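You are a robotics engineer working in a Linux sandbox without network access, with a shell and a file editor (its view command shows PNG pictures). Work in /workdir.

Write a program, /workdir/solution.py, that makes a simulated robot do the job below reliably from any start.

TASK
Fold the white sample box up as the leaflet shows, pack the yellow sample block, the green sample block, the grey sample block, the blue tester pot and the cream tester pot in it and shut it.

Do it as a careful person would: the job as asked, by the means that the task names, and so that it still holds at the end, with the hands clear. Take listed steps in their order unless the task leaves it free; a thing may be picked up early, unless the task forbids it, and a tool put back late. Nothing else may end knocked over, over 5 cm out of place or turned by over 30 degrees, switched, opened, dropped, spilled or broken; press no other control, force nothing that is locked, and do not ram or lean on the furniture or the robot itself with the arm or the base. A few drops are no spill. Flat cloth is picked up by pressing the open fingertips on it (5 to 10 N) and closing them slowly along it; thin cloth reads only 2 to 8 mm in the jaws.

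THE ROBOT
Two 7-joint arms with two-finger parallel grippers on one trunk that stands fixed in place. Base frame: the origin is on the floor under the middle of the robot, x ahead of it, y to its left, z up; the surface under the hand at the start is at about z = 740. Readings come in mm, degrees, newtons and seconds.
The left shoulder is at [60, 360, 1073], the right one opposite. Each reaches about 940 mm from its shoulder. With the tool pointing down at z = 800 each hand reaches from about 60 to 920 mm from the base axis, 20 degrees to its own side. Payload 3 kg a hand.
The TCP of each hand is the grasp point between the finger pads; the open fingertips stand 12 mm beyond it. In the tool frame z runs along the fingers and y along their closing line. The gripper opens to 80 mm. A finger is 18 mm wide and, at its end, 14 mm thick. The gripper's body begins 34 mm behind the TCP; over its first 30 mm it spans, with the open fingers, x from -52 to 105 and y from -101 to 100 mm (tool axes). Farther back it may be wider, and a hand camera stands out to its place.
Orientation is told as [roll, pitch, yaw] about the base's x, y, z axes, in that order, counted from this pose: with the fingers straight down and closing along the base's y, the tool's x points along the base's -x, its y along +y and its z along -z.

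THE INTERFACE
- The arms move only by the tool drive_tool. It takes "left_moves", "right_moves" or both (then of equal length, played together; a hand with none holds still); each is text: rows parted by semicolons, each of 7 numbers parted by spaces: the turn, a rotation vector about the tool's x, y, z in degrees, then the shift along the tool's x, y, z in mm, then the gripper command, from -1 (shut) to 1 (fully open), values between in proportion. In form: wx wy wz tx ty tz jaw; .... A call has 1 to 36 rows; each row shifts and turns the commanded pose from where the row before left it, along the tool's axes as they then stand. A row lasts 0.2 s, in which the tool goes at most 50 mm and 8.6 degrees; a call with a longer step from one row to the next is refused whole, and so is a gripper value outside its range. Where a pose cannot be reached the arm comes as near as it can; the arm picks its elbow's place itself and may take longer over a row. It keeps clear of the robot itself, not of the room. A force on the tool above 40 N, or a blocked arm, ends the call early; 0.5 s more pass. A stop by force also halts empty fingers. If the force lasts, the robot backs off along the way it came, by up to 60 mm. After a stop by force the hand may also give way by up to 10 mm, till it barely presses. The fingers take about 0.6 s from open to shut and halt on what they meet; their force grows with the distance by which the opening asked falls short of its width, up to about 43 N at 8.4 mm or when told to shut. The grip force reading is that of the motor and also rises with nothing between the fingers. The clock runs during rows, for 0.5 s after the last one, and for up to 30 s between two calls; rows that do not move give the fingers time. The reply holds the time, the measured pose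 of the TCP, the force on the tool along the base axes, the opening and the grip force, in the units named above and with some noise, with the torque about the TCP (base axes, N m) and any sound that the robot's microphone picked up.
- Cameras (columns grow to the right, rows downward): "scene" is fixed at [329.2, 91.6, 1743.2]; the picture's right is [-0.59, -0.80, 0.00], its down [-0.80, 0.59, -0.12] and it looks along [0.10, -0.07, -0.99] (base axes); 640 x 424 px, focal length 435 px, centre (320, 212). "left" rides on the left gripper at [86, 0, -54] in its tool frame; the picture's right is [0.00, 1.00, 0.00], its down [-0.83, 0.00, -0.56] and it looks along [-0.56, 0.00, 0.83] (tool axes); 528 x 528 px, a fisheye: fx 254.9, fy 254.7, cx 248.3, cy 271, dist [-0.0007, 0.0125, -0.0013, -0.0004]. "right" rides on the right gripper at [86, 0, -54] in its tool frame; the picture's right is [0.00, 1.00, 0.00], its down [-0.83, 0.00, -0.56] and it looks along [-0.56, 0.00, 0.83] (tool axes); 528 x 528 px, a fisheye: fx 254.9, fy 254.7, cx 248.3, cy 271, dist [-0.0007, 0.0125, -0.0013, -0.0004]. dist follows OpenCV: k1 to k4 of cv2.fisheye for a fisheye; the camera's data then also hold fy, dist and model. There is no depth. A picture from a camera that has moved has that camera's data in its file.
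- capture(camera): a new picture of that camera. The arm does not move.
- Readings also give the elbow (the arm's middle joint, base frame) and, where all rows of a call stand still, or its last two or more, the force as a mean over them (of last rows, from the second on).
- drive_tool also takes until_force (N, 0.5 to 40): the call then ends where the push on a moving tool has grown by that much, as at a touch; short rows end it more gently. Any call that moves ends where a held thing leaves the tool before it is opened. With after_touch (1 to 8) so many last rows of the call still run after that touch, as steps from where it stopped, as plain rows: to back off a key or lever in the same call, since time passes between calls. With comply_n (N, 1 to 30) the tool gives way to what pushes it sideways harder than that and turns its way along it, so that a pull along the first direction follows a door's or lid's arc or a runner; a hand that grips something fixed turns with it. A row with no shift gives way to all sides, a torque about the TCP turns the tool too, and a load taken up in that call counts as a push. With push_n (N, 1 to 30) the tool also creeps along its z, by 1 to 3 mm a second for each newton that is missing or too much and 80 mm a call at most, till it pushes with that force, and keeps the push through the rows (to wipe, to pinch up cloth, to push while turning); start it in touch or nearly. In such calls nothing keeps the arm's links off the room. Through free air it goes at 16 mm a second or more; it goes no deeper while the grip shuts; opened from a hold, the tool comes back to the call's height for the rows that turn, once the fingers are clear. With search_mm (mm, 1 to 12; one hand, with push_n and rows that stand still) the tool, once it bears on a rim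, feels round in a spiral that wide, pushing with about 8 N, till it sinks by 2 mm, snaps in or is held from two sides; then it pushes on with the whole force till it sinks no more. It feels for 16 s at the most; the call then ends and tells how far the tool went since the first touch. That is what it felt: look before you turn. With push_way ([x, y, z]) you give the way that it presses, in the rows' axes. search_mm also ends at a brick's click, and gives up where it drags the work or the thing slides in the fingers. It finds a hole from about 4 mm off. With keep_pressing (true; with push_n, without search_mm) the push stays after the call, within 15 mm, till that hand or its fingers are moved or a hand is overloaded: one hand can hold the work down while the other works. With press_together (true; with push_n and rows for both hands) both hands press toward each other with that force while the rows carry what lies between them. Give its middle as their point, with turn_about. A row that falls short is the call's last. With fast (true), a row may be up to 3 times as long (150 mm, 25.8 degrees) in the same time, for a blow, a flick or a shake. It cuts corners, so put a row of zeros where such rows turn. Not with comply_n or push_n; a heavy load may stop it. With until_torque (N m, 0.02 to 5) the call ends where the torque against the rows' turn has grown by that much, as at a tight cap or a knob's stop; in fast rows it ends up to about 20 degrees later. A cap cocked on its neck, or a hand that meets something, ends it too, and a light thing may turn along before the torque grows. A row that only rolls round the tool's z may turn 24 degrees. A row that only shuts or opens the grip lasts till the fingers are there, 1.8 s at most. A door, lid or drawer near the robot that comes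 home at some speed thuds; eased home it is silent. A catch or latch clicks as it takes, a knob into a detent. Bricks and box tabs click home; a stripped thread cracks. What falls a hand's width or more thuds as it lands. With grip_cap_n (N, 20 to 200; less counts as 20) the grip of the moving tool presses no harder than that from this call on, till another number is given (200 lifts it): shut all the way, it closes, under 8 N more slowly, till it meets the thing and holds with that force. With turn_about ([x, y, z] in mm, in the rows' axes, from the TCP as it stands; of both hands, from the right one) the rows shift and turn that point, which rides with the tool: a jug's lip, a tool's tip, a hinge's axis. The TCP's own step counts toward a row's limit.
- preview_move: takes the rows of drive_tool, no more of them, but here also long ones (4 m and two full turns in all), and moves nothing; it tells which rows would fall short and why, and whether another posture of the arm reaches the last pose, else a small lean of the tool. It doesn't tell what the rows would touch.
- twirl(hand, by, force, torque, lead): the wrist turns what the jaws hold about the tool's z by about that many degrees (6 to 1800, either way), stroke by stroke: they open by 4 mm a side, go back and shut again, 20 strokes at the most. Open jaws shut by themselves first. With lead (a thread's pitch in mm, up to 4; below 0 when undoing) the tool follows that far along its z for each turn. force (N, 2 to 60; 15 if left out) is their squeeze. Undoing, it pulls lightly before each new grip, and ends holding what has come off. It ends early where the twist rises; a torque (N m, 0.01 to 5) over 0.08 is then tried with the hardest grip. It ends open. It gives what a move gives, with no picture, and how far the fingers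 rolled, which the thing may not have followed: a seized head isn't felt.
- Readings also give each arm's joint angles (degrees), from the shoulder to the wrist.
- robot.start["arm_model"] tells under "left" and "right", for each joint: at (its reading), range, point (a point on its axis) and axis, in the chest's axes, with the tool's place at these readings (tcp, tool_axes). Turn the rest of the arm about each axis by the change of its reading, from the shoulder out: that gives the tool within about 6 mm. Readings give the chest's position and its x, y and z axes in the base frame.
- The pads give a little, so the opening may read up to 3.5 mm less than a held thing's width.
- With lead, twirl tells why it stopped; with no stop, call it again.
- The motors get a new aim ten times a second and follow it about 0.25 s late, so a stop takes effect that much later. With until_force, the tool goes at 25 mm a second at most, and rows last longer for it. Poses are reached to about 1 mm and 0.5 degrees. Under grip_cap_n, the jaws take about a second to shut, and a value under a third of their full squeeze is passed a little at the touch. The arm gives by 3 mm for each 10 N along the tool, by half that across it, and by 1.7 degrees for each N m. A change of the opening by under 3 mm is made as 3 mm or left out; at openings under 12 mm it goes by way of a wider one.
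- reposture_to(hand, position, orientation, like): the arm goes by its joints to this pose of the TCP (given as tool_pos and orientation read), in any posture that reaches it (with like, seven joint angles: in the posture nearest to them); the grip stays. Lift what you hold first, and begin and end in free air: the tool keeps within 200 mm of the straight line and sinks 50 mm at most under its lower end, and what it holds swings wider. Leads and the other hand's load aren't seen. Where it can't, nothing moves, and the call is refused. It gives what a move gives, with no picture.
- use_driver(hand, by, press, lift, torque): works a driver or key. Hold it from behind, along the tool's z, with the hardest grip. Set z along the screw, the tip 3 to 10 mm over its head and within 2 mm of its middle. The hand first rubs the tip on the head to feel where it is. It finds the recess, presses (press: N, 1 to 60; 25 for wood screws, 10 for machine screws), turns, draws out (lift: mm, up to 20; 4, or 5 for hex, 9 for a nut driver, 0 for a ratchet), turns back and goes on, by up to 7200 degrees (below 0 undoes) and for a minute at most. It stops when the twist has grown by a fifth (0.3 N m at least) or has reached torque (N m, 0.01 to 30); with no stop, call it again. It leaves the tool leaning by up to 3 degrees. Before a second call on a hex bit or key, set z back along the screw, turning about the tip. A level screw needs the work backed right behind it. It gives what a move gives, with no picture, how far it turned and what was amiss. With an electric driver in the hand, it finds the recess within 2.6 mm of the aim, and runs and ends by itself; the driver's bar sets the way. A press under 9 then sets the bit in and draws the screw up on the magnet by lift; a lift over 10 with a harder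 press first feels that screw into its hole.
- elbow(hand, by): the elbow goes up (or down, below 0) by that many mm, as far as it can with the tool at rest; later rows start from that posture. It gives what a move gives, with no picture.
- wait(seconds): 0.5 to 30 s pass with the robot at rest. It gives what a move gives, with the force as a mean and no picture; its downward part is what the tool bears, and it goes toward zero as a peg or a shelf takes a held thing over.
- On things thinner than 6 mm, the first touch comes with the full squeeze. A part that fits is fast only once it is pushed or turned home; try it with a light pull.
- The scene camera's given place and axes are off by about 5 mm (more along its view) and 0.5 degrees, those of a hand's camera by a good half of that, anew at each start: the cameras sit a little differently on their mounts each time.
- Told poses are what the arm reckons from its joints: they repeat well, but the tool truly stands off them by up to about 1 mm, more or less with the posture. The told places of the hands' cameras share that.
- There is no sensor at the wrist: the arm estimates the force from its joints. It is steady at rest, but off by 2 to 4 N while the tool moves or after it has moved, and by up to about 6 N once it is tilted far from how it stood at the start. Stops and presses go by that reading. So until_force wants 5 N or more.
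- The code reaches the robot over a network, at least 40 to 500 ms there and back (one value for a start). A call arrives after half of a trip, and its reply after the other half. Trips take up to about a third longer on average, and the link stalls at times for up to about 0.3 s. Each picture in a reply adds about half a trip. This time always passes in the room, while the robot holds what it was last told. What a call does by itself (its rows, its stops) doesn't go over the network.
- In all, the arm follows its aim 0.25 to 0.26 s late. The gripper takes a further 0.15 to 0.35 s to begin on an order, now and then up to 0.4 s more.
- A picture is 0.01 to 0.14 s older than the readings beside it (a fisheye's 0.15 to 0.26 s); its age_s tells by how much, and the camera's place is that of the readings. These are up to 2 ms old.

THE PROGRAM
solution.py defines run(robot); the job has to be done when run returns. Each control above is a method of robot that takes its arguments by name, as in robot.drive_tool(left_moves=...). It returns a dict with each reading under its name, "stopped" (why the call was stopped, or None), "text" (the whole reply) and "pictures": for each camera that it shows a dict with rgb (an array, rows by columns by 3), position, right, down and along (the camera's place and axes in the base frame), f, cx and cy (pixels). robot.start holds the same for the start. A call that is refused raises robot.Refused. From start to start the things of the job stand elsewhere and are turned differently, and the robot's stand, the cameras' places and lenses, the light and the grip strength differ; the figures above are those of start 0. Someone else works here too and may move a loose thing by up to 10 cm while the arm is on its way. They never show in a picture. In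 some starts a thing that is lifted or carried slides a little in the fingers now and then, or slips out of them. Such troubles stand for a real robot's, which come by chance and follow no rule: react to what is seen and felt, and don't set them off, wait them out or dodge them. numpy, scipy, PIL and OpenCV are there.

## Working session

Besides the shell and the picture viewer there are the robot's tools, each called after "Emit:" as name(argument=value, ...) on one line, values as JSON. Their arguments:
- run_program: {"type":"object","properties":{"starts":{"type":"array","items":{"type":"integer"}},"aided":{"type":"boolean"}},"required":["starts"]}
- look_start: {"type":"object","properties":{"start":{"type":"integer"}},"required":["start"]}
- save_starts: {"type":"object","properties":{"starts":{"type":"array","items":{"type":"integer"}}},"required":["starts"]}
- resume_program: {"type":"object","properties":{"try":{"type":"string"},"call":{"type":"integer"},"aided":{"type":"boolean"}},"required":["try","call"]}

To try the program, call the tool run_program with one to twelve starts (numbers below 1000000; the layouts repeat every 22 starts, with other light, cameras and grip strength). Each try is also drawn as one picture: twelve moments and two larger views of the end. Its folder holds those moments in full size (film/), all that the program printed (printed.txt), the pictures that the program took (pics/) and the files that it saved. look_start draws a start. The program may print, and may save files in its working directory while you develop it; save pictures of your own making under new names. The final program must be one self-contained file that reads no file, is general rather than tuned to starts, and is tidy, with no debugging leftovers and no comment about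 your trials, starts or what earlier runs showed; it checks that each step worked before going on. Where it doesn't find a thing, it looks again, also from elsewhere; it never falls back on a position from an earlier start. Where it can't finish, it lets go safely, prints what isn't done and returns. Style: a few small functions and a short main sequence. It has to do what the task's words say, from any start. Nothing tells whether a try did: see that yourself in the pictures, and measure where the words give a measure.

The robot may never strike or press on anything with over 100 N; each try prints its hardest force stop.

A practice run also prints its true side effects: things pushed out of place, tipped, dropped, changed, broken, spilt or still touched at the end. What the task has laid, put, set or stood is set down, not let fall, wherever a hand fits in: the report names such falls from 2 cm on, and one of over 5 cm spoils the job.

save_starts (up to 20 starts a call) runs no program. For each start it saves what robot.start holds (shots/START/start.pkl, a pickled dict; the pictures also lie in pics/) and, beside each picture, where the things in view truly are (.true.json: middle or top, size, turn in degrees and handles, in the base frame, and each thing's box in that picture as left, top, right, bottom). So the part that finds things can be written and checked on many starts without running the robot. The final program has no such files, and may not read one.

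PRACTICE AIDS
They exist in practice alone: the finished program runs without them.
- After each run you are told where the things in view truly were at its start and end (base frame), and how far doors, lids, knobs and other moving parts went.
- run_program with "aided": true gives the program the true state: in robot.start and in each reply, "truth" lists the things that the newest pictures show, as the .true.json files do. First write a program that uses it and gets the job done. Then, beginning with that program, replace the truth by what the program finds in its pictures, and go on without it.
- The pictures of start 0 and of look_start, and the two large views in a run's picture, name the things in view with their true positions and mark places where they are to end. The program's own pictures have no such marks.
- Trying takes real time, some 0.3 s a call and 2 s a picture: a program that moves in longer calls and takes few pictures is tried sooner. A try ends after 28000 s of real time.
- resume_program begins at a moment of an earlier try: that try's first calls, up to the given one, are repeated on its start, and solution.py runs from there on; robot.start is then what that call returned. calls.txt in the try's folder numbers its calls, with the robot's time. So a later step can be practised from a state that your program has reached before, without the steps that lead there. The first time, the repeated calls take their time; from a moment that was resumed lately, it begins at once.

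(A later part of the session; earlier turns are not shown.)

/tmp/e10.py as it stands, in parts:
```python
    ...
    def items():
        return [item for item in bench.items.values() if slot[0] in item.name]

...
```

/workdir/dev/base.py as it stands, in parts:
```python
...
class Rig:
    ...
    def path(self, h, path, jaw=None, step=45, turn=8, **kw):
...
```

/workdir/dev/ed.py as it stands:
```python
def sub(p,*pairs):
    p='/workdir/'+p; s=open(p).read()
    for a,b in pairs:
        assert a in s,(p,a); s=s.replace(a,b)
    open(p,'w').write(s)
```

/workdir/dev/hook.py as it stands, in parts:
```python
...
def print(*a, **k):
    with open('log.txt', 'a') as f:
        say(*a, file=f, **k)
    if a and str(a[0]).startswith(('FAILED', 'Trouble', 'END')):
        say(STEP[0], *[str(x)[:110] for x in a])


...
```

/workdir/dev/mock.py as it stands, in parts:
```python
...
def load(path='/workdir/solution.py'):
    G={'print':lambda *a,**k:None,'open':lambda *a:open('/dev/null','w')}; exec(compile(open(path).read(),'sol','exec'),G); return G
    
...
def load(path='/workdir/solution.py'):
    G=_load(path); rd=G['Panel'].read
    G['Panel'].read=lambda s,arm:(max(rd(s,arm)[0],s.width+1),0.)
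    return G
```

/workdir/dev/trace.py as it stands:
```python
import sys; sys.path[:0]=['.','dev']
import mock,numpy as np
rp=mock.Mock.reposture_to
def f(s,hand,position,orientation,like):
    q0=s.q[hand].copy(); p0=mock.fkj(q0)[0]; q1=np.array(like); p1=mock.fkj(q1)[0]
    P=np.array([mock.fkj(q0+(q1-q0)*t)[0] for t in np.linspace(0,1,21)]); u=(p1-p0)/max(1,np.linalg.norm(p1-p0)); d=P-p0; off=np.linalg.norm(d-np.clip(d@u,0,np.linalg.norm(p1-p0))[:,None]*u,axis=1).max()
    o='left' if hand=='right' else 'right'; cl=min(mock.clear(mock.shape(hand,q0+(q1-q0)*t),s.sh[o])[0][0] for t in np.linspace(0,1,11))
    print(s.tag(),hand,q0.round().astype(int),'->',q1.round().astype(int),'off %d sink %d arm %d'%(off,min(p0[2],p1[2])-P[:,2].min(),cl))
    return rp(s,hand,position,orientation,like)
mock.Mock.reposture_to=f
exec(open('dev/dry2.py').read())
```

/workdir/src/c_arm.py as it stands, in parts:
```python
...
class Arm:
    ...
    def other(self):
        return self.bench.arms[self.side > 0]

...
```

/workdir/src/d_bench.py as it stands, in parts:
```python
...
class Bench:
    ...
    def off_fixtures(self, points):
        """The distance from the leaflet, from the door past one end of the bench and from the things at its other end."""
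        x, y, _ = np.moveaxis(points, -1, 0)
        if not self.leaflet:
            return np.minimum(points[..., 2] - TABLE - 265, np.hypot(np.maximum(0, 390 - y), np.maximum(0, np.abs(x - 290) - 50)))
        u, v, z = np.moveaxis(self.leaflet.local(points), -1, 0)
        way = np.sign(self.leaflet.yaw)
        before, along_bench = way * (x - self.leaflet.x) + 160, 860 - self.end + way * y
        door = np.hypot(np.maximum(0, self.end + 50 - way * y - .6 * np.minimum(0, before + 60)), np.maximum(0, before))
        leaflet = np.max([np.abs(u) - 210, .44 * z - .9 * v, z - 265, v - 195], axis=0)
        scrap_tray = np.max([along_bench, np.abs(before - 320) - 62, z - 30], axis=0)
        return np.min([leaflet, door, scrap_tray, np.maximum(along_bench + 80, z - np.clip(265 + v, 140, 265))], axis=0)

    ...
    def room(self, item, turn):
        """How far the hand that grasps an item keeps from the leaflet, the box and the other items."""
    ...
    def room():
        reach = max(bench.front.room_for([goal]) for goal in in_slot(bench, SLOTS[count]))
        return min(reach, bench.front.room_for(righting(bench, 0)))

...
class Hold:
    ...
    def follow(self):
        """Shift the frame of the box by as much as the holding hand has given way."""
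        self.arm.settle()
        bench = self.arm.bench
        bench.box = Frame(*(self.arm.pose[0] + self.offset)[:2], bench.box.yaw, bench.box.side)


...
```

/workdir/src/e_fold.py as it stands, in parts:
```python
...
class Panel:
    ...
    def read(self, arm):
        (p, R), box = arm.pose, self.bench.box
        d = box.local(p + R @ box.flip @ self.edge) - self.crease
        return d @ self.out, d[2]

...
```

View /workdir/runs/096_start1046/film.png

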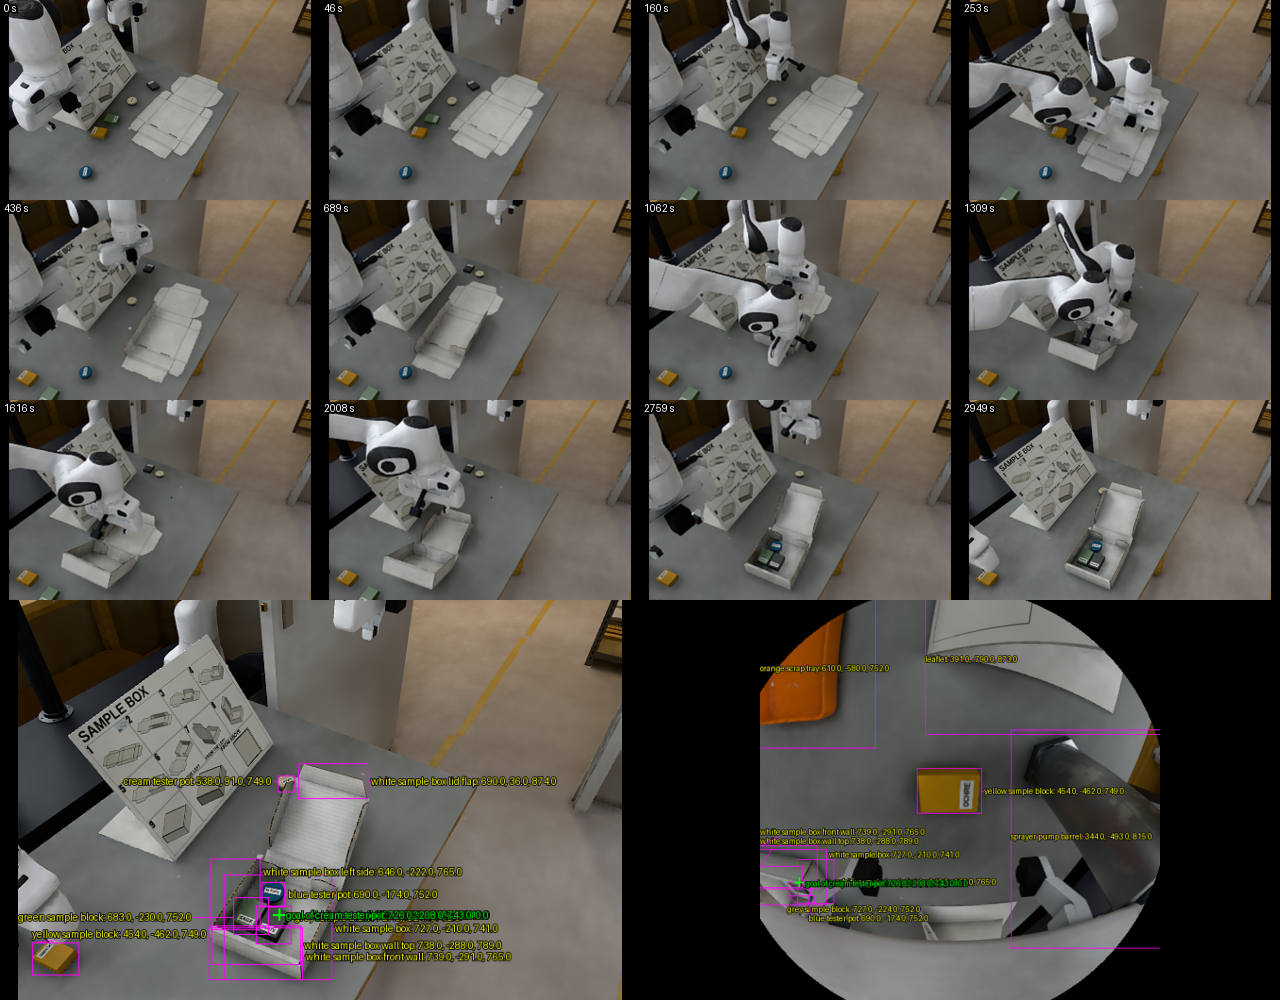

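```bash
cd /workdir && python3 - <<'E'
import json,glob
import numpy as np
for s in range(22):
    L={}
    for f in glob.glob(f'shots/{s}/pics/*.true.json')+glob.glob(f'shots/{s+22}/pics/*.true.json'):
        d=json.load(open(f))
        for t in (d if isinstance(d,list) else d.get('things',d)):
            if isinstance(t,dict) and not any(k in t.get('name','') for k in ('sample','tester')): L[t['name']]=(t['centre'],t.get('yaw'),t.get('size'))
    print(s,{k[:14]:(list(map(int,v[0])),v[1]) for k,v in L.items()})
E
grep -n -i "barrel\|tray\|door" dev/mock.py | head -20; cat dn ds dall
```

```text
0 {'leaflet': ([811, 24, 873], -94.0), 'utility room d': ([866, -491, 1021], None), 'sprayer pump b': ([804, 493, 815], -60.0)}
1 {'leaflet': ([356, 133, 873], 85.0), 'sprayer pump b': ([346, -343, 815], 120.0)}
2 {'sprayer pump b': ([804, 393, 815], -60.0), 'orange scrap t': ([540, 480, 752], -90.0), 'leaflet': ([797, -22, 873], -87.0)}
3 {'orange scrap t': ([640, 480, 752], -90.0), 'worn piston se': ([520, 520, 747], -90.0)}
4 {'sprayer pump b': ([804, 393, 815], -60.0), 'orange scrap t': ([540, 480, 752], -90.0), 'leaflet': ([784, -42, 873], -91.0)}
5 {'sprayer pump b': ([396, -393, 815], 120.0), 'leaflet': ([407, 29, 873], 98.0)}
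6 {}
7 {'sprayer pump b': ([804, 493, 815], -60.0), 'orange scrap t': ([540, 580, 752], -90.0), 'utility room d': ([866, -491, 1021], None), 'worn piston se': ([420, 620, 747], -90.0)}
8 {'leaflet': ([912, 57, 873], -90.0)}
9 {'sprayer pump b': ([804, 393, 815], -60.0), 'orange scrap t': ([540, 480, 752], -90.0), 'leaflet': ([799, 65, 873], -85.0)}
10 {'sprayer pump b': ([804, 393, 815], -60.0)}
11 {'leaflet': ([850, 45, 873], -89.0)}
12 {'leaflet': ([352, -15, 873], 98.0), 'utility room d': ([284, 491, 1021], None), 'sprayer pump b': ([346, -493, 815], 120.0)}
13 {'leaflet': ([349, 36, 873], 92.0), 'sprayer pump b': ([346, -443, 815], 120.0)}
14 {'leaflet': ([823, 0, 873], -89.0)}
15 {'orange scrap t': ([640, 480, 752], -90.0)}
16 {'leaflet': ([829, -31, 873], -94.0)}
17 {'orange scrap t': ([590, 530, 752], -90.0)}
18 {}
19 {}
20 {'leaflet': ([351, 144, 873], 93.0), 'sprayer pump b': ([346, -343, 815], 120.0)}
21 {'sprayer pump b': ([854, 343, 815], -60.0), 'orange scrap t': ([590, 430, 752], -90.0)}
57:    door=392
81:        v['door']=((np.hypot(np.maximum(0,s.door-sg*P[:,1]),np.maximum(0,np.abs(P[:,0]+90*sg-s.leaf[0][0])-22))-r).min(),h[0]); v['side']=((np.maximum(992-s.door+sg*P[:,1],P[:,2]-740-np.clip(361+vv,130,265))-r).min(),h[0])
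83:        if os.environ.get('B') and min(v['door'][0],v['hand'][0])<0: print('  B',tag,h[0],s.pose(h)[0].round(),q.round().astype(int),E.round(),round(v['door'][0]),round(v['hand'][0]),v['hand'][1])
112:        LIMS={'arm':20,'hand':8,'lim':5,'q4':35,'q6':8,'err':-.5,'leaf':10,'door':10,'side':5}
#!/bin/bash
# noisy mock: ./dn FIRSTSEED LASTSEED layouts...
a=$1; b=$2; shift 2
for k in $(seq $a $b); do for l in "$@"; do echo $((k*22+l)); done; done | OMP_NUM_THREADS=1 xargs -P2 -I{} sh -c 'timeout 1500 python3 dev/dry2.py {} > /tmp/dry{}.txt 2>&1'
#!/bin/bash
a=$1; b=$2; shift 2
for l in "$@"; do for k in $(seq $a $b); do f=/tmp/dry$((k*22+l)).txt; grep -B1 "^RESULT" $f | tac | sed -E "s/side.*\] (ok|TROUBLE)/\1/; s/\[[0-9]+:noise\] ?//g; s/'//g; s/RESULT //; s/carry_tray/c/" | tr '\n' ' ' | cut -c1-${W:-260}; echo; grep -q "^RESULT" $f || tail -3 $f; done; done | grep -v '^$'
#!/bin/bash
# mock over layouts
echo "$@" | tr ' ' '\n' | OMP_NUM_THREADS=1 xargs -P2 -I{} sh -c 'timeout 900 python3 dev/dry2.py {} > /tmp/dry{}.txt 2>&1'
for s in "$@"; do grep -v '^   ' /tmp/dry$s.txt | tail -${N:-5} | cut -c1-${W:-330}; grep '^   [0-9R]' /tmp/dry$s.txt | cut -c1-110 | head -${N:-5}; done
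```

```bash
cd /workdir && cat dev/hook.py | cut -c1-220; sed -n 50,125p dev/mock.py | cut -c1-260
```

```text
# ================================================================ DEV HOOK
import json, time, traceback
TRUTH, CALLS, CLOCK, SHOWN = {}, [0], [0], {}


say = print


def print(*a, **k):
    with open('log.txt', 'a') as f:
        say(*a, file=f, **k)
    if a and str(a[0]).startswith(('FAILED', 'Trouble', 'END')):
        say(STEP[0], *[str(x)[:110] for x in a])


STEP, BENCH = [0], []


def peek(tag, arm):
    if PEEK:
        r = arm.bench.robot.wait(seconds=.5)
        for a in arm.bench.arms:
            arm.bench.robot.capture(camera=a.name)
        print('     ', tag, 'tip', np.round(arm.bench.box.local(arm.pose[0] + arm.pose[1][:, 2] * TIP), 1), 'w', arm.width, 'F', np.round(r[arm.name + '_wrist_force']), end='')
        hinges()


def note(tag, *v):
    print('   ', tag, *[np.round(x, 1) if not isinstance(x, str) else x for x in v])


class Spy:
    def __init__(self, robot):
        self.r, self.start, self.Refused = robot, robot.start, robot.Refused

    def __getattr__(self, name):
        def call(**k):
            r = getattr(self.r, name)(**k)
            CALLS[0] += 1
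            CLOCK[0] = r.get('time_s', CLOCK[0])
            if name != 'capture' and BENCH and BENCH[0].box:
                b, f = BENCH[0], [f for f in traceback.extract_stack() if f.name not in ('call', 'move', 'grip', 'touch', 'press', 'g')][-1]
                line = '%d %s:%d ' % (CALLS[0], f.name, f.lineno)
                for tag, a in (('F', b.front), ('B', b.back)) if hasattr(b, 'front') else ():
                    p, o = np.array(r[a.name + '_tool_pos']), r[a.name + '_orientation']
                    p = b.box.local(p + (Rotation.from_euler('xyz', o, degrees=True).as_matrix() @ DOWN)[:, 2] * TIP)
                    if p[2] < 300:
                        line += '%s(%.1f %.1f %.1f) w%.1f f[%d %d %d] ' % (tag, *p, r[a.name + '_gripper_width'], *np.round(np.array(r[a.name + '_wrist_force']) @ b.box.axes))
                say(line + str(r['stopped'] or '')[:260], file=open('replies.txt', 'a'))
            if name == 'capture':
                TRUTH.update({t['name']: dict(t, at=CALLS[0]) for t in r.get('truth', [])})
            if (r.get('stopped') and ('until_force' not in k or 'its limit' in r['text'])) or 'out of reach' in r['text']:
                print('    !! call', CALLS[0], ['%s:%d' % (f.name, f.lineno) for f in traceback.extract_stack()[-4:-2]], str(r['stopped'])[:70], [l[:150] for l in r['text'].split('\n') if 'out of reach' in l], *[np.round
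            if 'heard' in r['text']:
                print('    >> call', CALLS[0], [l for l in r['text'].split('\n') if 'heard' in l])
            return r
        return call


def hinges():
    b = TRUTH.get('white sample box')
    if b:
        now = {''.join(w[0] for w in n[17:].split()): round(t.get('now', 0)) for n, t in sorted(TRUTH.items()) if n.startswith('white sample box ')}
        now['tilt'] = round(b['tilt'])
        print('', *['%s=%d' % (k, v) for k, v in now.items() if abs(v - SHOWN.get(k, 0)) > 1], end='')
        SHOWN.update({k: v for k, v in now.items() if abs(v - SHOWN.get(k, 0)) > 1})
    print()


def err(name, x, y, yaw, period=360):
    t = TRUTH.get(name)
    return '%s(%.1f %.1f %.1f)' % (name.split()[0], x - t['centre'][0], y - t['centre'][1], wrap(yaw - t['yaw'], period)) if t else ''


def spy(owner, name, after):
    f = owner[name] if isinstance(owner, dict) else getattr(owner, name)

    def g(*a, **k):
        r = f(*a, **k)
        after(r, *a)
        return r
    g.__name__ = name
    owner.__setitem__(name, g) if isinstance(owner, dict) else setattr(owner, name, g)


SCORE, SCORES = [0], []
spy(globals(), 'fit', lambda r, *a: SCORE.__setitem__(0, r[1]))
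spy(Bench, 'find_box', lambda r, b, *a: (print('    call', CALLS[0], 'box', np.round([r.x, r.y, r.yaw], 1), *SCORES, err('white sample box', r.x, r.y, r.yaw, 180)[5:], end=''), hinges(), SCORES.clear()))
def items_seen(r, b, *a):
    bad = [err(n, i.frame.x, i.frame.y, i.frame.yaw * i.block, 180 if i.block else 1e-3) for n, i in b.items.items() if n in TRUTH and np.hypot(*(i.frame.origin[:2] - TRUTH[n]['centre'][:2])) > 5.5]
    if bad or len(b.items) + len(b.packed) < 5:
        print('    items', len(b.items), *bad)


spy(Bench, 'find_items', items_seen)
spy(Bench, 'fit_box', lambda r, b, v, shape, far, step: SCORES.append('%d:%.2f' % (far, r[1])))
spy(Bench, 'find_leaflet', lambda r, b, f: note('leaflet', [b.leaflet.x, b.leaflet.y, b.leaflet.yaw], SCORE[0] * 10))
spy(globals(), 'next_slot', lambda r, b, *a: (r[1] or r[0] != SLOTS[len(b.packed)]) and note('slot', r[0][0], r[0][1:], r[1]))
spy(Bench, 'tour', lambda r, b, a: note('tour', a.name))
spy(Bench, 'find_end', lambda r, b: note('end', b.end))
spy(globals(), 'calibrate', lambda r, *a: note('mount', r))
spy(globals(), 'take', lambda r, b, arm, item, *a: note('took', item.name, arm.name, arm.width, err(item.name, b.items[item.name].frame.x, b.items[item.name].frame.y, b.items[item.name].frame.yaw, 180)))


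def pk(b, tag):
    t0 = CALLS[0]
    for c in ('scene', b.front.name, b.back.name):
        b.robot.capture(camera=c)
    h = {''.join(w[0] for w in n[17:].split()): t.get('now', 0) for n, t in TRUTH.items() if n.startswith('white sample box ') and t['at'] > t0}
    s = ' '.join('%s=%.1f' % (k, h[k]) for k in ('fw', 'wt', 'iw', 'ls', 'rs', 'lfe', 'rfe') if k in h)
    if all(k in h for k in ('fw', 'wt', 'iw')):
        a = np.cumsum([h['fw'], h['wt'], h['iw']])
        s += ' tab(%.1f %.1f)' % (-81.5 - cs(a)[0] @ [47.3, 6.6, 47.1], 1.5 + cs(a)[1] @ [47.3, 6.6, 47.1])
    arm = b.front
    print(tag, np.round(b.box.local(arm.pose[0] + arm.pose[1][:, 2] * TIP), 1)[1:], 'w', arm.width, s, 'clicks', b.clicks)


for _n in ('grip', 'move'):
    spy(Arm, _n, lambda r, a, *k, _n=_n: PEEK and a is getattr(a.bench, 'front', 0) and traceback.extract_stack()[-3].name in ('press_tabs', 'press') and 'press_tabs' in [f.name for f in traceback.extract_stack()] and le


def save(*a):
    say(*a, file=open('states.txt', 'a'), flush=True)


def dump(b):
    F = lambda f: f and [round(float(v), 2) for v in (f.x, f.y, f.yaw)] + [f.side]
    return json.dumps(dict(call=CALLS[0], leaflet=F(b.leaflet), end=float(b.end), box=F(b.box), upright=b.upright, packed={n: F(i.frame)[:3] + [l] for n, (i, l) in b.packed.items()}, clicks=b.clicks,
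                           items={n: F(i.frame)[:3] for n, i in b.items.items()}, mounts=[np.round(a.mount, 2).tolist() for a in b.arms]))


def run(robot):
    b = Bench(Spy(robot))
    BENCH.append(b)
    if STATE:
        CALLS[0] = STATE['call']
        b.leaflet, b.box, b.upright, b.packed = Frame(*STATE['leaflet']), Frame(*STATE['box']), STATE['upright'], {}
        for k, n in enumerate(STATE['packed']):
            v = STATE['packed'][n] if isinstance(STATE['packed'], dict) else (*SLOTS[k][1:], 0)
            b.packed[n] = Item(n, *v[:3]), v[3]
        b.end, b.clicks, b.tipped = STATE['end'], STATE['clicks'], FIRST > 8
        b.items = {n: Item(n, *v) for n, v in STATE['items'].items()}
        b.back, b.front = b.arms[::b.box.side]
        for a, m in zip(b.arms, STATE['mounts']):
            a.mount = np.array(m)
    if 'test' in globals():
        return test(b)
    for i, (name, step, *arguments) in list(enumerate(steps()))[FIRST:LAST + 1]:
        save('STATE', i, dump(b))
        STEP[0] = i
        print('==', i, name, 't=%d' % CLOCK[0], 'cpu=%d' % time.process_time())
        try:
            assert insist(b, step, *arguments)
        except Exception as e:
            print('FAILED', repr(e), [(f.name, f.lineno) for f in traceback.extract_tb(e.__traceback__)][1:])
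            break
    else:
        b.rest()
        save('STATE', i + 1, dump(b))
    for c in ('left', 'right', 'scene'):
        b.robot.capture(camera=c)
    hinges()
    print('END', CALLS[0], *['%s=%d' % kv for kv in SHOWN.items()])
    (cx,cy),yaw=leaf; R=rx(yaw,2); P=np.vstack([s['C'],s['P'],s['p']]); r=np.r_[s['r'],np.zeros(len(PTS)),12]
    L=(P-[cx,cy,740])@R   # front foot at local y=-96, leaning back to y=+34 at z=265
    u=np.array([0,130,265])/295.2; n=np.array([0,-265,130])/295.2; L=L-[0,-96,0]
    d=np.stack([np.abs(L[:,0])-210,np.abs(L@u-147.6)-147.6,np.abs(L@n+4)-4],1)
    D=np.linalg.norm(np.maximum(d,0),axis=1)+np.minimum(d.max(1),0)-r; i=D.argmin()
    return D[i],(s['n']+PN+['tcp'])[i]
class Mock:
    door=392
    class Refused(Exception): pass
    def __init__(s,ql,qr,leaf=None,depth=1):
        s.q={'left':np.array(ql,float),'right':np.array(qr,float)}; s.w={'left':80,'right':80}; s.leaf=leaf; s.rec={}; s.depth=depth
        s.sh={h:shape(h,s.q[h]) for h in s.q}; s.cmd={h:s.pose(h) for h in s.q}; s.start=s.reply()
    def pose(s,h):
        p,R,_=fkj(s.q[h]); M=mir(h); return M@p,M@R@M
    def reply(s,stopped=None):
        r={'stopped':stopped,'text':'','time_s':0,'truth':[],'pictures':{}}
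        for h in s.q:
            p,R=s.pose(h); r.update({h+'_tool_pos':p.tolist(),h+'_orientation':Rot.from_matrix(R@DOWN).as_euler('xyz',degrees=True).tolist(),h+'_wrist_force':[0,0,0],h+'_ft_torque':[0,0,0],h+'_gripper_width':s.w[h],h+'_joint angles':s.q[h].tolist(),h+'_finger_
        return r
    def tag(s):
        f=sys._getframe(); st=[]
        while f:
            if f.f_code.co_filename=='sol': st.append(f)
            f=f.f_back
        st=st[::-1]; d=min(s.depth,len(st)-1)
        return '%s:%d %s'%(st[d-1].f_code.co_name,st[d-1].f_lineno,st[d].f_code.co_name)
    def check(s,h,tag,err=0):
        s.sh[h]=shape(h,s.q[h]); q=s.q[h]; arm,hand=clear(s.sh['left'],s.sh['right']); R=s.rec.setdefault(tag,{})
        E=frames(q)[1][0][0]
        v={'arm':arm,'hand':hand,'lim':(np.minimum(q-LIM[:,0],LIM[:,1]-q).min(),h[0]+str(np.minimum(q-LIM[:,0],LIM[:,1]-q).argmin()+1)),'q4':(q[3],h[0]),'q6':(abs(q[5]) if abs(q[4])<45 else 45,h[0]),'err':(-err,h[0])}
        sh=s.sh[h]; P=np.vstack([sh['C'],sh['P']]); r=np.r_[sh['r'],np.zeros(len(PTS))]; sg=np.sign(s.leaf[1]); vv=((P-[*s.leaf[0],0])@rx(s.leaf[1],2))[:,1]
        v['door']=((np.hypot(np.maximum(0,s.door-sg*P[:,1]),np.maximum(0,np.abs(P[:,0]+90*sg-s.leaf[0][0])-22))-r).min(),h[0]); v['side']=((np.maximum(992-s.door+sg*P[:,1],P[:,2]-740-np.clip(361+vv,130,265))-r).min(),h[0])
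        if s.leaf: d,n=leafd(s.sh[h],s.leaf); v['leaf']=(d,h[0]+n)
        if os.environ.get('B') and min(v['door'][0],v['hand'][0])<0: print('  B',tag,h[0],s.pose(h)[0].round(),q.round().astype(int),E.round(),round(v['door'][0]),round(v['hand'][0]),v['hand'][1])
        for k,x in v.items():
            if k not in R or x[0]<R[k][0]: R[k]=(x[0],x[1]+'@'+h[0]+sys._getframe(1).f_code.co_name[0]+'%d'%(s.pose(h)[0][2]-740))
    def drive_tool(s,left_moves=None,right_moves=None,until_force=None,**kw):
        tag=s.tag()
        for h,txt in (('left',left_moves),('right',right_moves)):
            if not txt: continue
            rows=[list(map(float,r.split())) for r in txt.split(';')]; assert len(rows)<=36
            for i,v in enumerate(rows):
                assert np.linalg.norm(v[:3])<=8.6 and np.linalg.norm(v[3:6])<=50,v
                p,R=s.cmd[h]; s.w[h]=max(3,(v[6]+1)*40)
                if not any(v[:6]): continue
                p,R=s.cmd[h]=p+R@v[3:6],R@Rot.from_rotvec(v[:3],degrees=True).as_matrix(); M=mir(h)
                s.q[h],err=follow(s.q[h],M@p,M@R@M); s.check(h,tag,err)
                if until_force and i>=len(rows)*.55: s.cmd[h]=s.pose(h); return s.reply('touch')
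        return s.reply()
    def reposture_to(s,hand,position,orientation,like):
        R=Rot.from_euler('xyz',orientation,degrees=True).as_matrix()@DOWN; Q=postures(hand,np.array(position),R,1); tag=s.tag()
        if not len(Q): s.check(hand,tag,999); s.cmd[hand]=np.array(position),R; return s.reply()
        Q2=Q.copy(); Q2[:,:3]=(Q[:,:3]*[1,-1,1]+[360,180,360])%360-180; Q=np.vstack([Q,Q2]); Q=np.vstack([Q,like]) if np.abs(fkj(np.array(like))[0]-mir(hand)@position).max()<1 else Q
        q0,q1=s.q[hand],Q[np.linalg.norm(Q-like,axis=1).argmin()]
        if os.environ.get('Q'): print('  Q',tag,hand[0],np.round(position).astype(int),q1.round().astype(int))
        if q1[3]>162: print('REFUSED q4',tag)
        for t in np.linspace(0,1,10)[1:]:
            s.q[hand]=q0+(q1-q0)*t; s.check(hand,tag)
        s.cmd[hand]=s.pose(hand); return s.reply()
    def wait(s,seconds): return s.reply()
    def capture(s,camera): return s.reply()
    def report(s,all=False):
        LIMS={'arm':20,'hand':8,'lim':5,'q4':35,'q6':8,'err':-.5,'leaf':10,'door':10,'side':5}
        for tag,R in s.rec.items():
            t=' '.join('%s %d %s'%(k,*v)+';' for k,v in R.items() if all or v[0]<LIMS[k])
            if t: print('  ',tag,'|',t)
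def load(path='/workdir/solution.py'):
    G={'print':lambda *a,**k:None,'open':lambda *a:open('/dev/null','w')}; exec(compile(open(path).read(),'sol','exec'),G); return G
    
_load=load
def load(path='/workdir/solution.py'):
    G=_load(path); rd=G['Panel'].read
    G['Panel'].read=lambda s,arm:(max(rd(s,arm)[0],s.width+1),0.)
    return G
```

```bash
cd /workdir && cat dev/dry2.py | cut -c1-240; cat dev/st.py | cut -c1-200; grep -n "STATE 14" runs/096_start1057/states.txt | cut -c1-900
```

```text
import os,sys,json,pickle,traceback; sys.path[:0]=['.','dev']
import glob,truth,numpy as np
from mock import Mock
LEAF=json.load(open('dev/leaf.json'))
def build():
    import os; G={'print':lambda *a:None,'note':lambda *a:None,'peek':lambda *a:None,'YY':int(os.environ.get('YY',-160))}; exec(compile(''.join(open(f).read() for f in sorted(glob.glob('src/[a-e]_*.py'))),'sol','exec'),G); return G
def dry(s,verbose=False):
    SEED,s=s//22,s%22
    G=build(); T=truth.load(s); st=pickle.load(open(f'shots/{s}/start.pkl','rb')); Frame=G['Frame']; L=Frame(*LEAF[str(s%22)])
    m=Mock(st['left_joint angles'],st['right_joint angles'],(L(0,96,0)[:2],L.yaw)); B=G['Bench']; A=G['Arm']; cnt={'shift':0,'slide':0,'carry_tray':0}
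    name=['']
    m.tag=lambda:name[0]+'/'+[f.name for f in traceback.extract_stack() if f.filename=='sol' and f.name not in('move','go','grip','touch','rise','press','approach','<lambda>')][-1]
    m.door={12:392,13:442,5:492,1:542,20:542}.get(s%22,392); B.find_end=lambda b:b.__dict__.update(end=m.door-52); os.environ.get('WHY') and __import__('why').install(G)
    A.look=lambda a:None; B.find_leaflet=lambda b,f:setattr(b,'leaflet',L)
    import time,functools
    PS=G['postures']; C={}
    def postures(p,R):
        k=np.r_[p,R.ravel()*100].round(2).tobytes()
        if k not in C:
            if len(C)>20000: C.clear()
            C[k]=PS(p,R)
        return C[k]
    G['postures']=postures
    def fb(b,shape): b.rest(); b.shape=shape; b.upright=shape is G['TRAY'] or bool(os.environ.get('UP') and int(name[0].split()[0])>8); return b.box
    B.check_gone=lambda *a:None; B.confirm=lambda *a:(0,0)
    B.find_box=fb; G['fit']=lambda *a:(np.array([*T['white sample box']['centre'][:2],T['white sample box']['yaw']]),1); G['calibrate']=lambda *a:0
    b=B(m); b.items={n:G['Item'](n,*T[n]['centre'][:2],T[n]['yaw']) for n in G['COLOURS']}; B.find_items=lambda b:None
    G['fit_item']=lambda v,n,*a:b.items.get(n)
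    rd=G['Panel'].read; G['Panel'].read=lambda p,arm:(max(rd(p,arm)[0],p.width+1),0.)
    tk=G['take']; W=[3]
    def take(bench,arm,item,turn,way):
        if os.environ.get('V'): print(' ',name[0],item.name[:5],arm.name,turn,np.round([item.frame.x,item.frame.y,item.frame.yaw]),'->',way[-1][0].round())
        m.floor=item.width(turn); tk(bench,arm,item,turn,way)
    G['take']=take; pt=G['put']
    def put(arm,way):
        q0=arm.joints.round(); pl=[arm.plan(w) for w in way[-1:]]; r_=pt(arm,way); m.floor=3
        if os.environ.get('V'): print('      q',q0,arm.joints.round())
        return r_
    G['put']=put
    dt=m.drive_tool
    def drive(**k):
        if k.get('until_force')==8: k.pop('until_force')
        dt2=dt(**k)
        if k.get('grip_cap_n')==200: dt2['text']='click'
        for h in m.w: dt2[h+'_gripper_width']=max(m.w[h],9 if k.get('grip_cap_n')==200 else m.floor)
        return dt2
    m.floor=3; m.drive_tool=drive
    bt=B.berth; log=[]
    def berth(self,shape,gap,y,room):
        import time; t=time.time(); rs=[]
        r=bt(self,shape,gap,y,lambda:(rs.append(room()),rs[-1])[1])
        log.append('%s:(%d,%d)%d/%d'%(name[0].split()[0],-L.local(r.origin)[1],r.y,max(-99,max(rs)),len(rs)))
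        if os.environ.get('V'): print(' ',log[-1],'%.0fs'%(time.time()-t),flush=True)
        return r
    B.berth=berth
    for k in cnt:
        def w(*a,_f=G[k],_k=k): cnt[_k]+=1; return _f(*a)
        G[k]=w
    if SEED:
        rng=np.random.default_rng(SEED); N=rng.normal; Tr=G['Trouble']; sl=G['slide']; tk2=G['take']; pt2=G['put']; pr=G['prepare']; held=[0]
        b.items={n:G['Item'](n,*(i.frame.numbers+N(0,2,3))) for n,i in b.items.items()}; L=Frame(*(L.numbers+N(0,1,3)*[2,3,.3])); m.door+=N(0,3)
        def slide(bench,t): sl(bench,t); x=bench.box; bench.box=Frame(x.x+N(0,5),x.y+N(0,5),x.yaw+N(0,1),x.side)
        def displace(it,c,r):
            for _ in range(200):
                new=G['Item'](it.name,*(c[:2]+rng.uniform(-r,r,2)*.7),it.frame.yaw+N(0,25))
                if new.off(np.vstack([G['footprint'](b.box,b.shape)]+[o.rim() for o in b.others(it)]))>4 and b.off_fixtures(new.rim()).min()>8 and new.frame.y*np.sign(L.yaw)<b.end-30: b.items[it.name]=new; return
        def take2(bench,arm,item,turn,way):
            u=rng.random()
            if u<.12:
                arm.approach(80,item.grasp(turn),*way); displace(item,item.frame.origin,100) if u<.06 else displace(item,way[rng.integers(2)][0],30); raise Tr('noise')
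            tk2(bench,arm,item,turn,way)
        def prepare(bench,shape,*a):
            b.shape=shape; r=pr(bench,shape,*a)
            if rng.random()<.12 and name[0].split()[1]!='pack': raise Tr('noise')
            return r
        G.update(slide=slide,take=take2,prepare=prepare)
    sh0=G['shift']
    def shift(bench,it,zone,*a):
        r=sh0(bench,it,zone,*a)
        if not r and os.environ.get('V'):
            import st; sp=b.parking(it,np.vstack([zone,*(o.rim(16) for o in b.others(it))])); st.draw(G,b,zone,sp,'/tmp/stuck%d.png'%(s+22*SEED))
            print('  STUCK',it.name[:5],it.frame.numbers.round(),len(sp),[(t,round(b.room(it,t)),[round(max(-99,x.room_for([it.grasp(t)]))) for x in b.arms]) for t in range(0,360,90)])
        return r
    G['shift']=shift
    PRED={}; pl=A.plan; go=A.go; mv=A.move; BAD={}
    def go2(a,pose,*later,**k):
        go(a,pose,*later,**k); PRED[a.name]=pl(a,pose,*later,then=k.get('then',()))[1]; PRED[a.name+'q']=a.joints.round()
    def mv2(a,*p,**k):
        r=mv(a,*p,**k)
        if b.leaflet:
            l=G['balls'](a.joints[None])[0]@a.mirror; d=(b.off_fixtures(l)-G['RADII'])[0]
            if d.min()<float(os.environ.get('R',8)) and d.min()<BAD.get((name[0],a.name),[99])[0]: BAD[name[0],a.name]=round(d.min()),'ball%d'%d.argmin(),m.tag().split('/')[1],'pred',round(PRED.get(a.name,0)),PRED.get(a.name+'q').astype(int
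        return r
    A.go=go2; A.move=mv2; first=0
    if os.environ.get('ST'):
        run,first=os.environ['ST'].split(':'); first=int(first); S=[json.loads(l.split(' ',2)[2]) for l in open('runs/%s/states.txt'%run) if l.startswith('STATE %d '%first)][-1]
        b.leaflet,b.box,b.upright,b.end,b.clicks,b.tipped=Frame(*S['leaflet']),Frame(*S['box']),S['upright'],S['end'],S['clicks'],first>8
        b.items={n:G['Item'](n,*v) for n,v in S['items'].items()}; b.back,b.front=b.arms[::b.box.side]
    try:
        for i,(n,f,*a) in list(enumerate(G['steps']()))[first:int(os.environ.get('LAST',99))+1]:
            name[0]='%d %s'%(i,f.__name__)
            for tries,b.attempt in enumerate((0,1,2,3,4,1,2,3,4)):
                try: f(b,*a); break
                except G['Trouble'] as e:
                    log.append('[%d:%s]'%(i,str(e)[-22:]))
                    if tries==int(os.environ.get('TRIES',8)): raise
        b.rest(); r='ok'
    except G['Trouble'] as e:
        if 'carried' in str(e):
            for it in b.items.values():
                print(it.name,[(t,round(b.room(it,t)),[round(max(-99,x.plan(it.grasp(t))[1])) for x in b.arms]) for t in range(0,360,90)],[(round(s_),x.name,t) for s_,x,t in G['grasps'](b,it,range(0,360,30))])
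        r='TROUBLE %s %s'%(name[0],e); print({n[:5]:np.round([i.frame.x,i.frame.y,i.frame.yaw]).tolist() for n,i in b.items.items()},b.box.origin)
    for k,v in BAD.items(): print('ROOM',*k,*v)
    print(*[l for l in log if l[0]=='[' or os.environ.get('LOG')]); print('RESULT',s+22*SEED,s,'side',b.box.side,'leaf',LEAF[str(s%22)],r,cnt); m.report(); sys.stdout.flush()
for s in map(int,sys.argv[1:]): dry(s)
"""offline bench from a run's state"""
import sys,json,glob; sys.path[:0]=['/workdir','/workdir/dev']
import numpy as np
from mock import Mock
np.set_printoptions(suppress=True,linewidth=200)
def build():
    G={}; exec(compile(''.join(open(f).read() for f in sorted(glob.glob('/workdir/src/[a-e]_*.py'))),'sol','exec'),G); return G
def load(run,step,box=None,items=None):
    G=build(); F=G['Frame']; S=[json.loads(l.split(' ',2)[2]) for l in open('/workdir/runs/%s/states.txt'%run) if l.startswith('STATE %d '%step)][-1]
    L=F(*S['leaflet']); m=Mock([0,13,6,92,-2,74,7],[-56,46,88,89,-46,89,32],(L(0,96,0)[:2],L.yaw)); b=G['Bench'](m); m.tag=lambda:''
    b.leaflet,b.box,b.upright,b.end,b.clicks,b.tipped=L,F(*S['box']),S['upright'],S['end'],S['clicks'],step>8
    if box: b.box=F(*box,b.box.side)
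    b.items={n:G['Item'](n,*(items[k] if items else S['items'][n])) for k,n in enumerate(G['COLOURS'])}; b.back,b.front=b.arms[::b.box.side]; b.rest()
    return G,b
def draw(G,b,zone=None,extra=(),name='/tmp/a.png'):
    import cv2
    im=np.full((620,1100,3),255,np.uint8); P=lambda p:(int(550-p[1]*.9),int(900*.9-p[0]*.9+60))
    g=G['grid']((250,950,10),(-610,610,10),(745,745,1))
    for p in g[b.off_fixtures(g)<0]: cv2.circle(im,P(p),3,(150,150,150),-1)
    for p in (zone if zone is not None else ()): cv2.circle(im,P(p),1,(0,160,255),-1)
    for p in extra: cv2.circle(im,P(p),2,(0,200,0),-1)
    for n,i in b.items.items():
        for p in i.rim(): cv2.circle(im,P(p),1,(200,0,0),-1)
        cv2.putText(im,n[:4],P(i.frame.origin),0,.4,(0,0,0))
    for y in range(-600,601,200): cv2.putText(im,str(y),P((930,y+15)),0,.4,(0,0,0))
    for x in range(300,901,100): cv2.putText(im,str(x),P((x,600)),0,.4,(0,0,0))
    cv2.imwrite(name,im)
15:STATE 14 {"call": 816, "leaflet": [452.0, 128.88, 84.95, 1], "end": 488.0, "box": [701.25, 116.35, -4.68, -1], "upright": true, "packed": {"yellow sample block": [-48.0, -14.0, 0.0, 0]}, "clicks": 2, "items": {"green sample block": [458.49, -366.25, 264.66], "grey sample block": [442.17, -281.87, 173.39], "blue tester pot": [452.55, -196.68, -13.56], "cream tester pot": [593.99, 326.51, 2.09]}, "mounts": [[-0.75, -0.9, -6.75, -1.68, -1.71, -0.8], [-0.28, -3.52, 5.31, -1.38, 1.0, -0.32]]}
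```

```bash
cd /workdir && grep -n "^def follow" -A14 dev/mock.py | cut -c1-220; grep -n "^LIM" dev/mock.py | cut -c1-200; ST=096_start1057:14 Q=1 V=1 LOG=1 LAST=14 python3 dev/dry2.py 1 2>&1 | cut -c1-200 | tail -20
```

```text
22:def follow(q,p,R):
23-    q=q.copy()
24-    for _ in range(30):
25-        p0,R0,J=fkj(q); e=np.r_[(p-p0)/1000,Rot.from_matrix(R@R0.T).as_rotvec()]
26-        if np.abs(e[:3]).max()<2e-4 and np.abs(e[3:]).max()<1e-3: return q,0
27-        for _ in range(3):
28-            d=np.degrees(J.T@np.linalg.solve(J@J.T+1e-5*np.eye(6),e)); d*=min(1,4/np.abs(d).max())
29-            bad=((q+d<LIM[:,0])|(q+d>LIM[:,1]))
30-            if not bad.any(): break
31-            J[:,bad]=0
32-        q=np.clip(q+d,LIM[:,0],LIM[:,1])
33-    return q,np.linalg.norm(e[:3])*1000+np.degrees(np.linalg.norm(e[3:]))
34-def shape(h,q):
35-    p,R,_=fkj(q); M=mir(h); C,r,n=spheres(h,q)
36-    return dict(p=M@p,R=M@R,C=C[0],r=r,n=n,P=(p+PTS@R.T)@M)
  Q 14 pack/rest r [ 690 -304 1130] [124 -43 -95  90 -43  87  31]
  Q 14 pack/rest l [ 690  296 1130] [-1 13  8 92 -2 74  7]
  14:(248,117)38/1 0s
  14 pack green right 0 [ 458. -366.  265.] -> [ 344. -295.  760.]
  Q 14 pack/take r [ 458 -366  950] [-57 -26  59 153  32  46  71]
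      q [-138.  -27.  149.  148.   58.   16.   52.] [-50.  -8.  75. 173.  39.  12.  82.]
  Q 14 pack/rest r [ 690 -304 1130] [-56  43  85  90 -43  87  31]
  14:(248,117)38/1 0s
  14 pack green left 0 [ 344. -295.  265.] -> [655. 134. 763.]
  Q 14 pack/take l [ 344 -295  950] [ 60  36   8  84  -6  60 -25]
      q [ 61.  54.   7.  83.  -8.  43. -24.] [  10.   36.   11.  107.  -10.   38. -157.]
  Q 14 pack/rest l [ 690  296 1130] [-1 13  8 92 -2 74  7]
14:(248,117)38/1 14:(248,117)38/1
RESULT 1 1 side -1 leaf [452, 125, 85.0] ok {'shift': 1, 'slide': 0, 'carry_tray': 0}
   14 pack/rest | lim 1 r4@rd150;
   14 pack/put | lim 0 r4@rd69; q6 6 r@rd59;
   14 pack/let_go | lim 1 r4@rd130;
```

```bash
cd /workdir && cat dev/ed.py; python3 - <<'E'
import sys; sys.path.insert(0,'dev')
from ed import sub
sub('src/d_bench.py',
("""        return np.min([leaflet, door, scrap_tray, np.maximum""",
"""        barrel = np.maximum(np.hypot(np.maximum(0, np.abs(before - 58) - 20), along_bench - 27) - 48, z - 155)
        return np.min([leaflet, door, scrap_tray, barrel, np.maximum"""))
sub('dev/mock.py',
("""        if s.leaf: d,n=leafd""","""        v['barrel']=((np.maximum(np.hypot(P[:,0]-s.bx,P[:,1]+sg*(885-s.door))-44,P[:,2]-890)-r).min(),h[0])
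        if s.leaf: d,n=leafd"""),
("    door=392\n","    door=392; bx=346\n"),("'side':5}","'side':5,'barrel':5}"))
sub('dev/dry2.py',("B.find_end=lambda","m.bx=(396 if s==5 else 346) if L.yaw>0 else 4+50*round((L.x+92)/50); B.find_end=lambda"))
E
N=6 ./dall 12 5 20 1 13 0 2 21 2>&1 | cut -c1-230
```

```text
def sub(p,*pairs):
    p='/workdir/'+p; s=open(p).read()
    for a,b in pairs:
        assert a in s,(p,a); s=s.replace(a,b)
    open(p,'w').write(s)
ROOM 0 get_ready left 5 ball0 rest pred 31 [68, 11, -61, 102, 10, 72, 5] [68, 11, -61, 102, 10, 72, 5]
ROOM 2 fold_side right 7 ball14 take pred 6 [22, 1, -3, 137, 0, 42, -179] [21, 28, -1, 136, 2, 16, -181]

RESULT 12 12 side 1 leaf [447, -2, 98.0] ok {'shift': 9, 'slide': 8, 'carry_tray': 3}
   0 get_ready/rest | door 0 l@lr376;
   2 fold_side/take | leaf 8 rplate@rd19;
   15 pack/take | arm -8 plate/l7@rr373;
   15 pack/put | leaf 9 lcam@ld89;
ROOM 1 fold_side right 8 ball0 overbend pred 6 [-31, 60, 75, 98, -48, 64, -43] [-18, 73, 58, 95, -63, 45, -37]
ROOM 2 fold_side right 4 ball0 fold_side pred 16 [-34, 60, 79, 103, -59, 70, -37] [-23, 73, 61, 99, -73, 56, -32]

RESULT 5 5 side 1 leaf [502, 42, 98.0] ok {'shift': 9, 'slide': 10, 'carry_tray': 3}
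   0 get_ready/tour | arm 11 plate/l7@rr398;
   1 fold_side/overbend | arm 19 plate/l7@rd75;
ROOM 6 fold_ear left 6 ball12 put pred 10 [23, 14, -20, 121, 7, 47, -178] [58, 51, -8, 90, 10, 40, -133]
ROOM 13 pack left -72 ball0 put pred 13 [115, 22, -119, 151, 28, 44, -24] [128, -49, -113, 132, -67, 49, -115]

RESULT 20 20 side 1 leaf [447, 149, 93.0] ok {'shift': 7, 'slide': 7, 'carry_tray': 3}
   13 pack/let_go | door -60 l@ld96;
   13 pack/rest | door -60 l@ld150;
   13 pack/take | door -33 l@ld19; leaf -7 lplate@ld23;
   13 pack/put | door -60 l@ld89; leaf -4 lplate@ld43;
   18 shut/rest | side 2 r@rd126;
ROOM 2 fold_side left 0 ball0 let_go pred 6 [29, 51, 40, 69, -32, 70, -26] [-26, 37, 39, 108, -31, 47, -65]
[1:e left arm has no room]
RESULT 1 1 side -1 leaf [452, 125, 85.0] ok {'shift': 7, 'slide': 7, 'carry_tray': 3}
   13 pack/take | hand 5 cam/l6@lr210; lim 2 r1@rd19;
   13 pack/put | hand 7 cam/l6@ld199;

RESULT 13 13 side 1 leaf [445, 39, 92.0] ok {'shift': 8, 'slide': 7, 'carry_tray': 3}
   5 fold_ear/fold_ear | door 9 l@ld99;
   15 pack/take | arm 7 plate/l7@rr371;

RESULT 0 0 side 1 leaf [715, 31, -94.0] ok {'shift': 5, 'slide': 2, 'carry_tray': 2}
   1 fold_side/put | lim 3 r2@rd19;

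RESULT 2 2 side -1 leaf [701, -27, -87.0] ok {'shift': 5, 'slide': 2, 'carry_tray': 2}

RESULT 21 21 side -1 leaf [742, -89, -83] ok {'shift': 5, 'slide': 2, 'carry_tray': 2}
   1 fold_side/let_go | lim 4 r1@rd35;
   1 fold_side/slide | lim 0 r1@rd19;
   13 pack/carry_tray | lim 0 l1@ld42;
```

```bash
cd /workdir && cat > /tmp/dv.py <<'E'
import sys,os; sys.path[:0]=['/workdir','/workdir/dev']
src=open('dev/dry2.py').read()
src=src.replace("    PRED={};","""    import mock
    gg=A.go
    def go3(a,pose,*later,**k):
        gg(a,pose,*later,**k)
        if not name[0].startswith(os.environ['STEP']+' ') or not later: return
        poses=[pose,*G['subdivided']([pose,*later],60,25)]; q=a.joints[None]; qt=a.joints.copy(); M=a.mirror; p0=pose; out=[]
        for p,R in poses[1:]:
            o=G['postures'](M@p,M@R@M); q=o[G['cdist'](q,o).argmin(1)]
            for pp,RR in G['subdivided']([p0,(p,R)],10,4): qt,_=mock.follow(qt,M@pp,M@RR@M)
            p0=p,R; out.append((p.round(),q[0].round().astype(int),qt.round().astype(int),round(a.room(q,a.other.joints)[0]),round(a.room(qt[None],a.other.joints)[0])))
        if min(o[-1] for o in out)<0:
            print(a.name,a.joints.round())
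            for o in out: print(*o)
    A.go=go3
    PRED={};""")
exec(src)
E
STEP=13 LAST=13 V=1 python3 /tmp/dv.py 20 2>&1 | tail -50 | cut -c1-150
```

```text
  2 fold_side yello left 90 [533. 152.  63.] -> [472. 403. 760.]
      q [  28.   30.   -4.  132.    6.   18. -188.] [  31.   12.  -33.  153.   21.   18. -108.]
  2 fold_side cream left 0 [ 535.  237. -178.] -> [632. 327. 760.]
      q [   9.   28.    5.  137.   -8.   16. -158.] [  -2.   27.    5.  122.   -5.   31. -170.]
  3:(184,-6)30/1 0s
  4:(184,-6)30/1 1s
  5:(184,-6)31/1 0s
  6:(184,-6)19/1 1s
  6 fold_ear cream left 0 [632. 327. 183.] -> [ 502. -173.  760.]
      q [  18.   37.  -13.  119.   18.   26. -186.] [  58.   44.   -9.   92.    9.   45. -132.]
  8:(189,-131)19/7 6s
  9:(189,-171)32/1 0s
  10:(254,-170)22/3 1s
  11:(154,-171)27/1 0s
  12:(194,-171)37/1 0s
  13:(249,-121)38/1 0s
  13 pack yello left 180 [472. 403. 183.] -> [530. 201. 760.]
left [ 115.   22. -119.  151.   28.   44.  -24.]
[472. 403. 902.] [ 106   13 -109  153   22   34  -19] [ 107   13 -109  153   22   34  -19] 42 42
[472. 403. 855.] [ 76  19 -75 151  40  29 -31] [ 103  -10 -113  153  -22   25   13] 37 33
[472. 403. 808.] [ 60  26 -56 149  55  27 -42] [ 120  -20 -134  150  -42   21   27] 35 -23
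[472. 403. 760.] [ 50  34 -44 144  68  25 -51] [ 131  -28 -148  146  -56   17   38] 33 -63
[472. 403. 795.] [ 56  27 -51 148  57  25 -43] [ 123  -22 -138  149  -46   20   30] 33 -34
[472. 403. 830.] [ 66  22 -63 150  46  27 -36] [ 114  -15 -126  152  -34   23   21] 35 3
[479. 377. 830.] [ 63  19 -58 150  40  25 -51] [ 113  -18 -123  150  -39   25    6] 33 -12
[486. 352. 830.] [ 60  17 -53 149  35  24 -66] [ 114  -22 -120  148  -45   27   -9] 32 -31
[494. 327. 830.] [ 59  17 -49 148  32  24 -83] [ 114  -26 -118  146  -50   31  -25] 32 -50
[501. 302. 830.] [  58   17  -45  146   31   24 -101] [ 116  -31 -116  144  -54   35  -42] 32 -70
[508. 277. 830.] [  56   18  -41  144   28   25 -119] [ 118  -35 -114  141  -58   38  -59] 33 -72
[516. 252. 830.] [  54   18  -36  142   26   25 -137] [ 120  -40 -113  138  -61   42  -77] 33 -72
[523. 227. 830.] [  50   18  -31  140   22   26 -154] [ 123  -44 -112  135  -64   46  -96] 34 -72
[530. 201. 830.] [  48   20  -27  137   20   26 -173] [ 126  -48 -111  132  -66   50 -115] 34 -72
[530. 201. 795.] [  43   25  -21  136   23   22 -175] [ 130  -51 -117  131  -71   47 -113] 30 -67
[530. 201. 760.] [  39   30  -16  134   26   18 -177] [ 134  -54 -122  129  -75   45 -111] 26 -55
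[530. 201. 808.] [  43   23  -22  137   21   24 -173] [ 129  -50 -115  132  -69   48 -114] 32 -72
[530. 201. 855.] [  44   15  -24  138   13   29 -167] [ 124  -46 -107  133  -63   51 -117] 37 -72
[530. 201. 902.] [  47    8  -28  138    6   35 -163] [ 118  -44  -99  134  -57   55 -120] 43 -72
[530. 201. 950.] [  42    1  -23  137    1   42 -159] [ 112  -43  -90  133  -52   60 -122] 50 -72
      q [ 131.  -28. -148.  146.  -56.   17.   38.] [ 128.  -49. -113.  132.  -67.   49. -115.]
  13:(249,-121)38/1 0s
  13 pack yello right 180 [530. 201.   3.] -> [ 664. -138.  763.]
      q [  37.   59.   18.   76.  -21.   48. -123.] [   4.   38.   18.  105.  -17.   40. -152.]
ROOM 6 fold_ear left 6 ball12 put pred 10 [23, 14, -20, 121, 7, 47, -178] [58, 51, -8, 90, 10, 40, -133]
ROOM 13 pack left -72 ball0 put pred 13 [115, 22, -119, 151, 28, 44, -24] [128, -49, -113, 132, -67, 49, -115]

RESULT 20 20 side 1 leaf [447, 149, 93.0] ok {'shift': 6, 'slide': 7, 'carry_tray': 2}
   13 pack/let_go | door -60 l@ld96;
   13 pack/rest | door -60 l@ld150;
   13 pack/take | door -33 l@ld19; leaf -7 lplate@ld23;
   13 pack/put | door -60 l@ld89; leaf -4 lplate@ld43;
```

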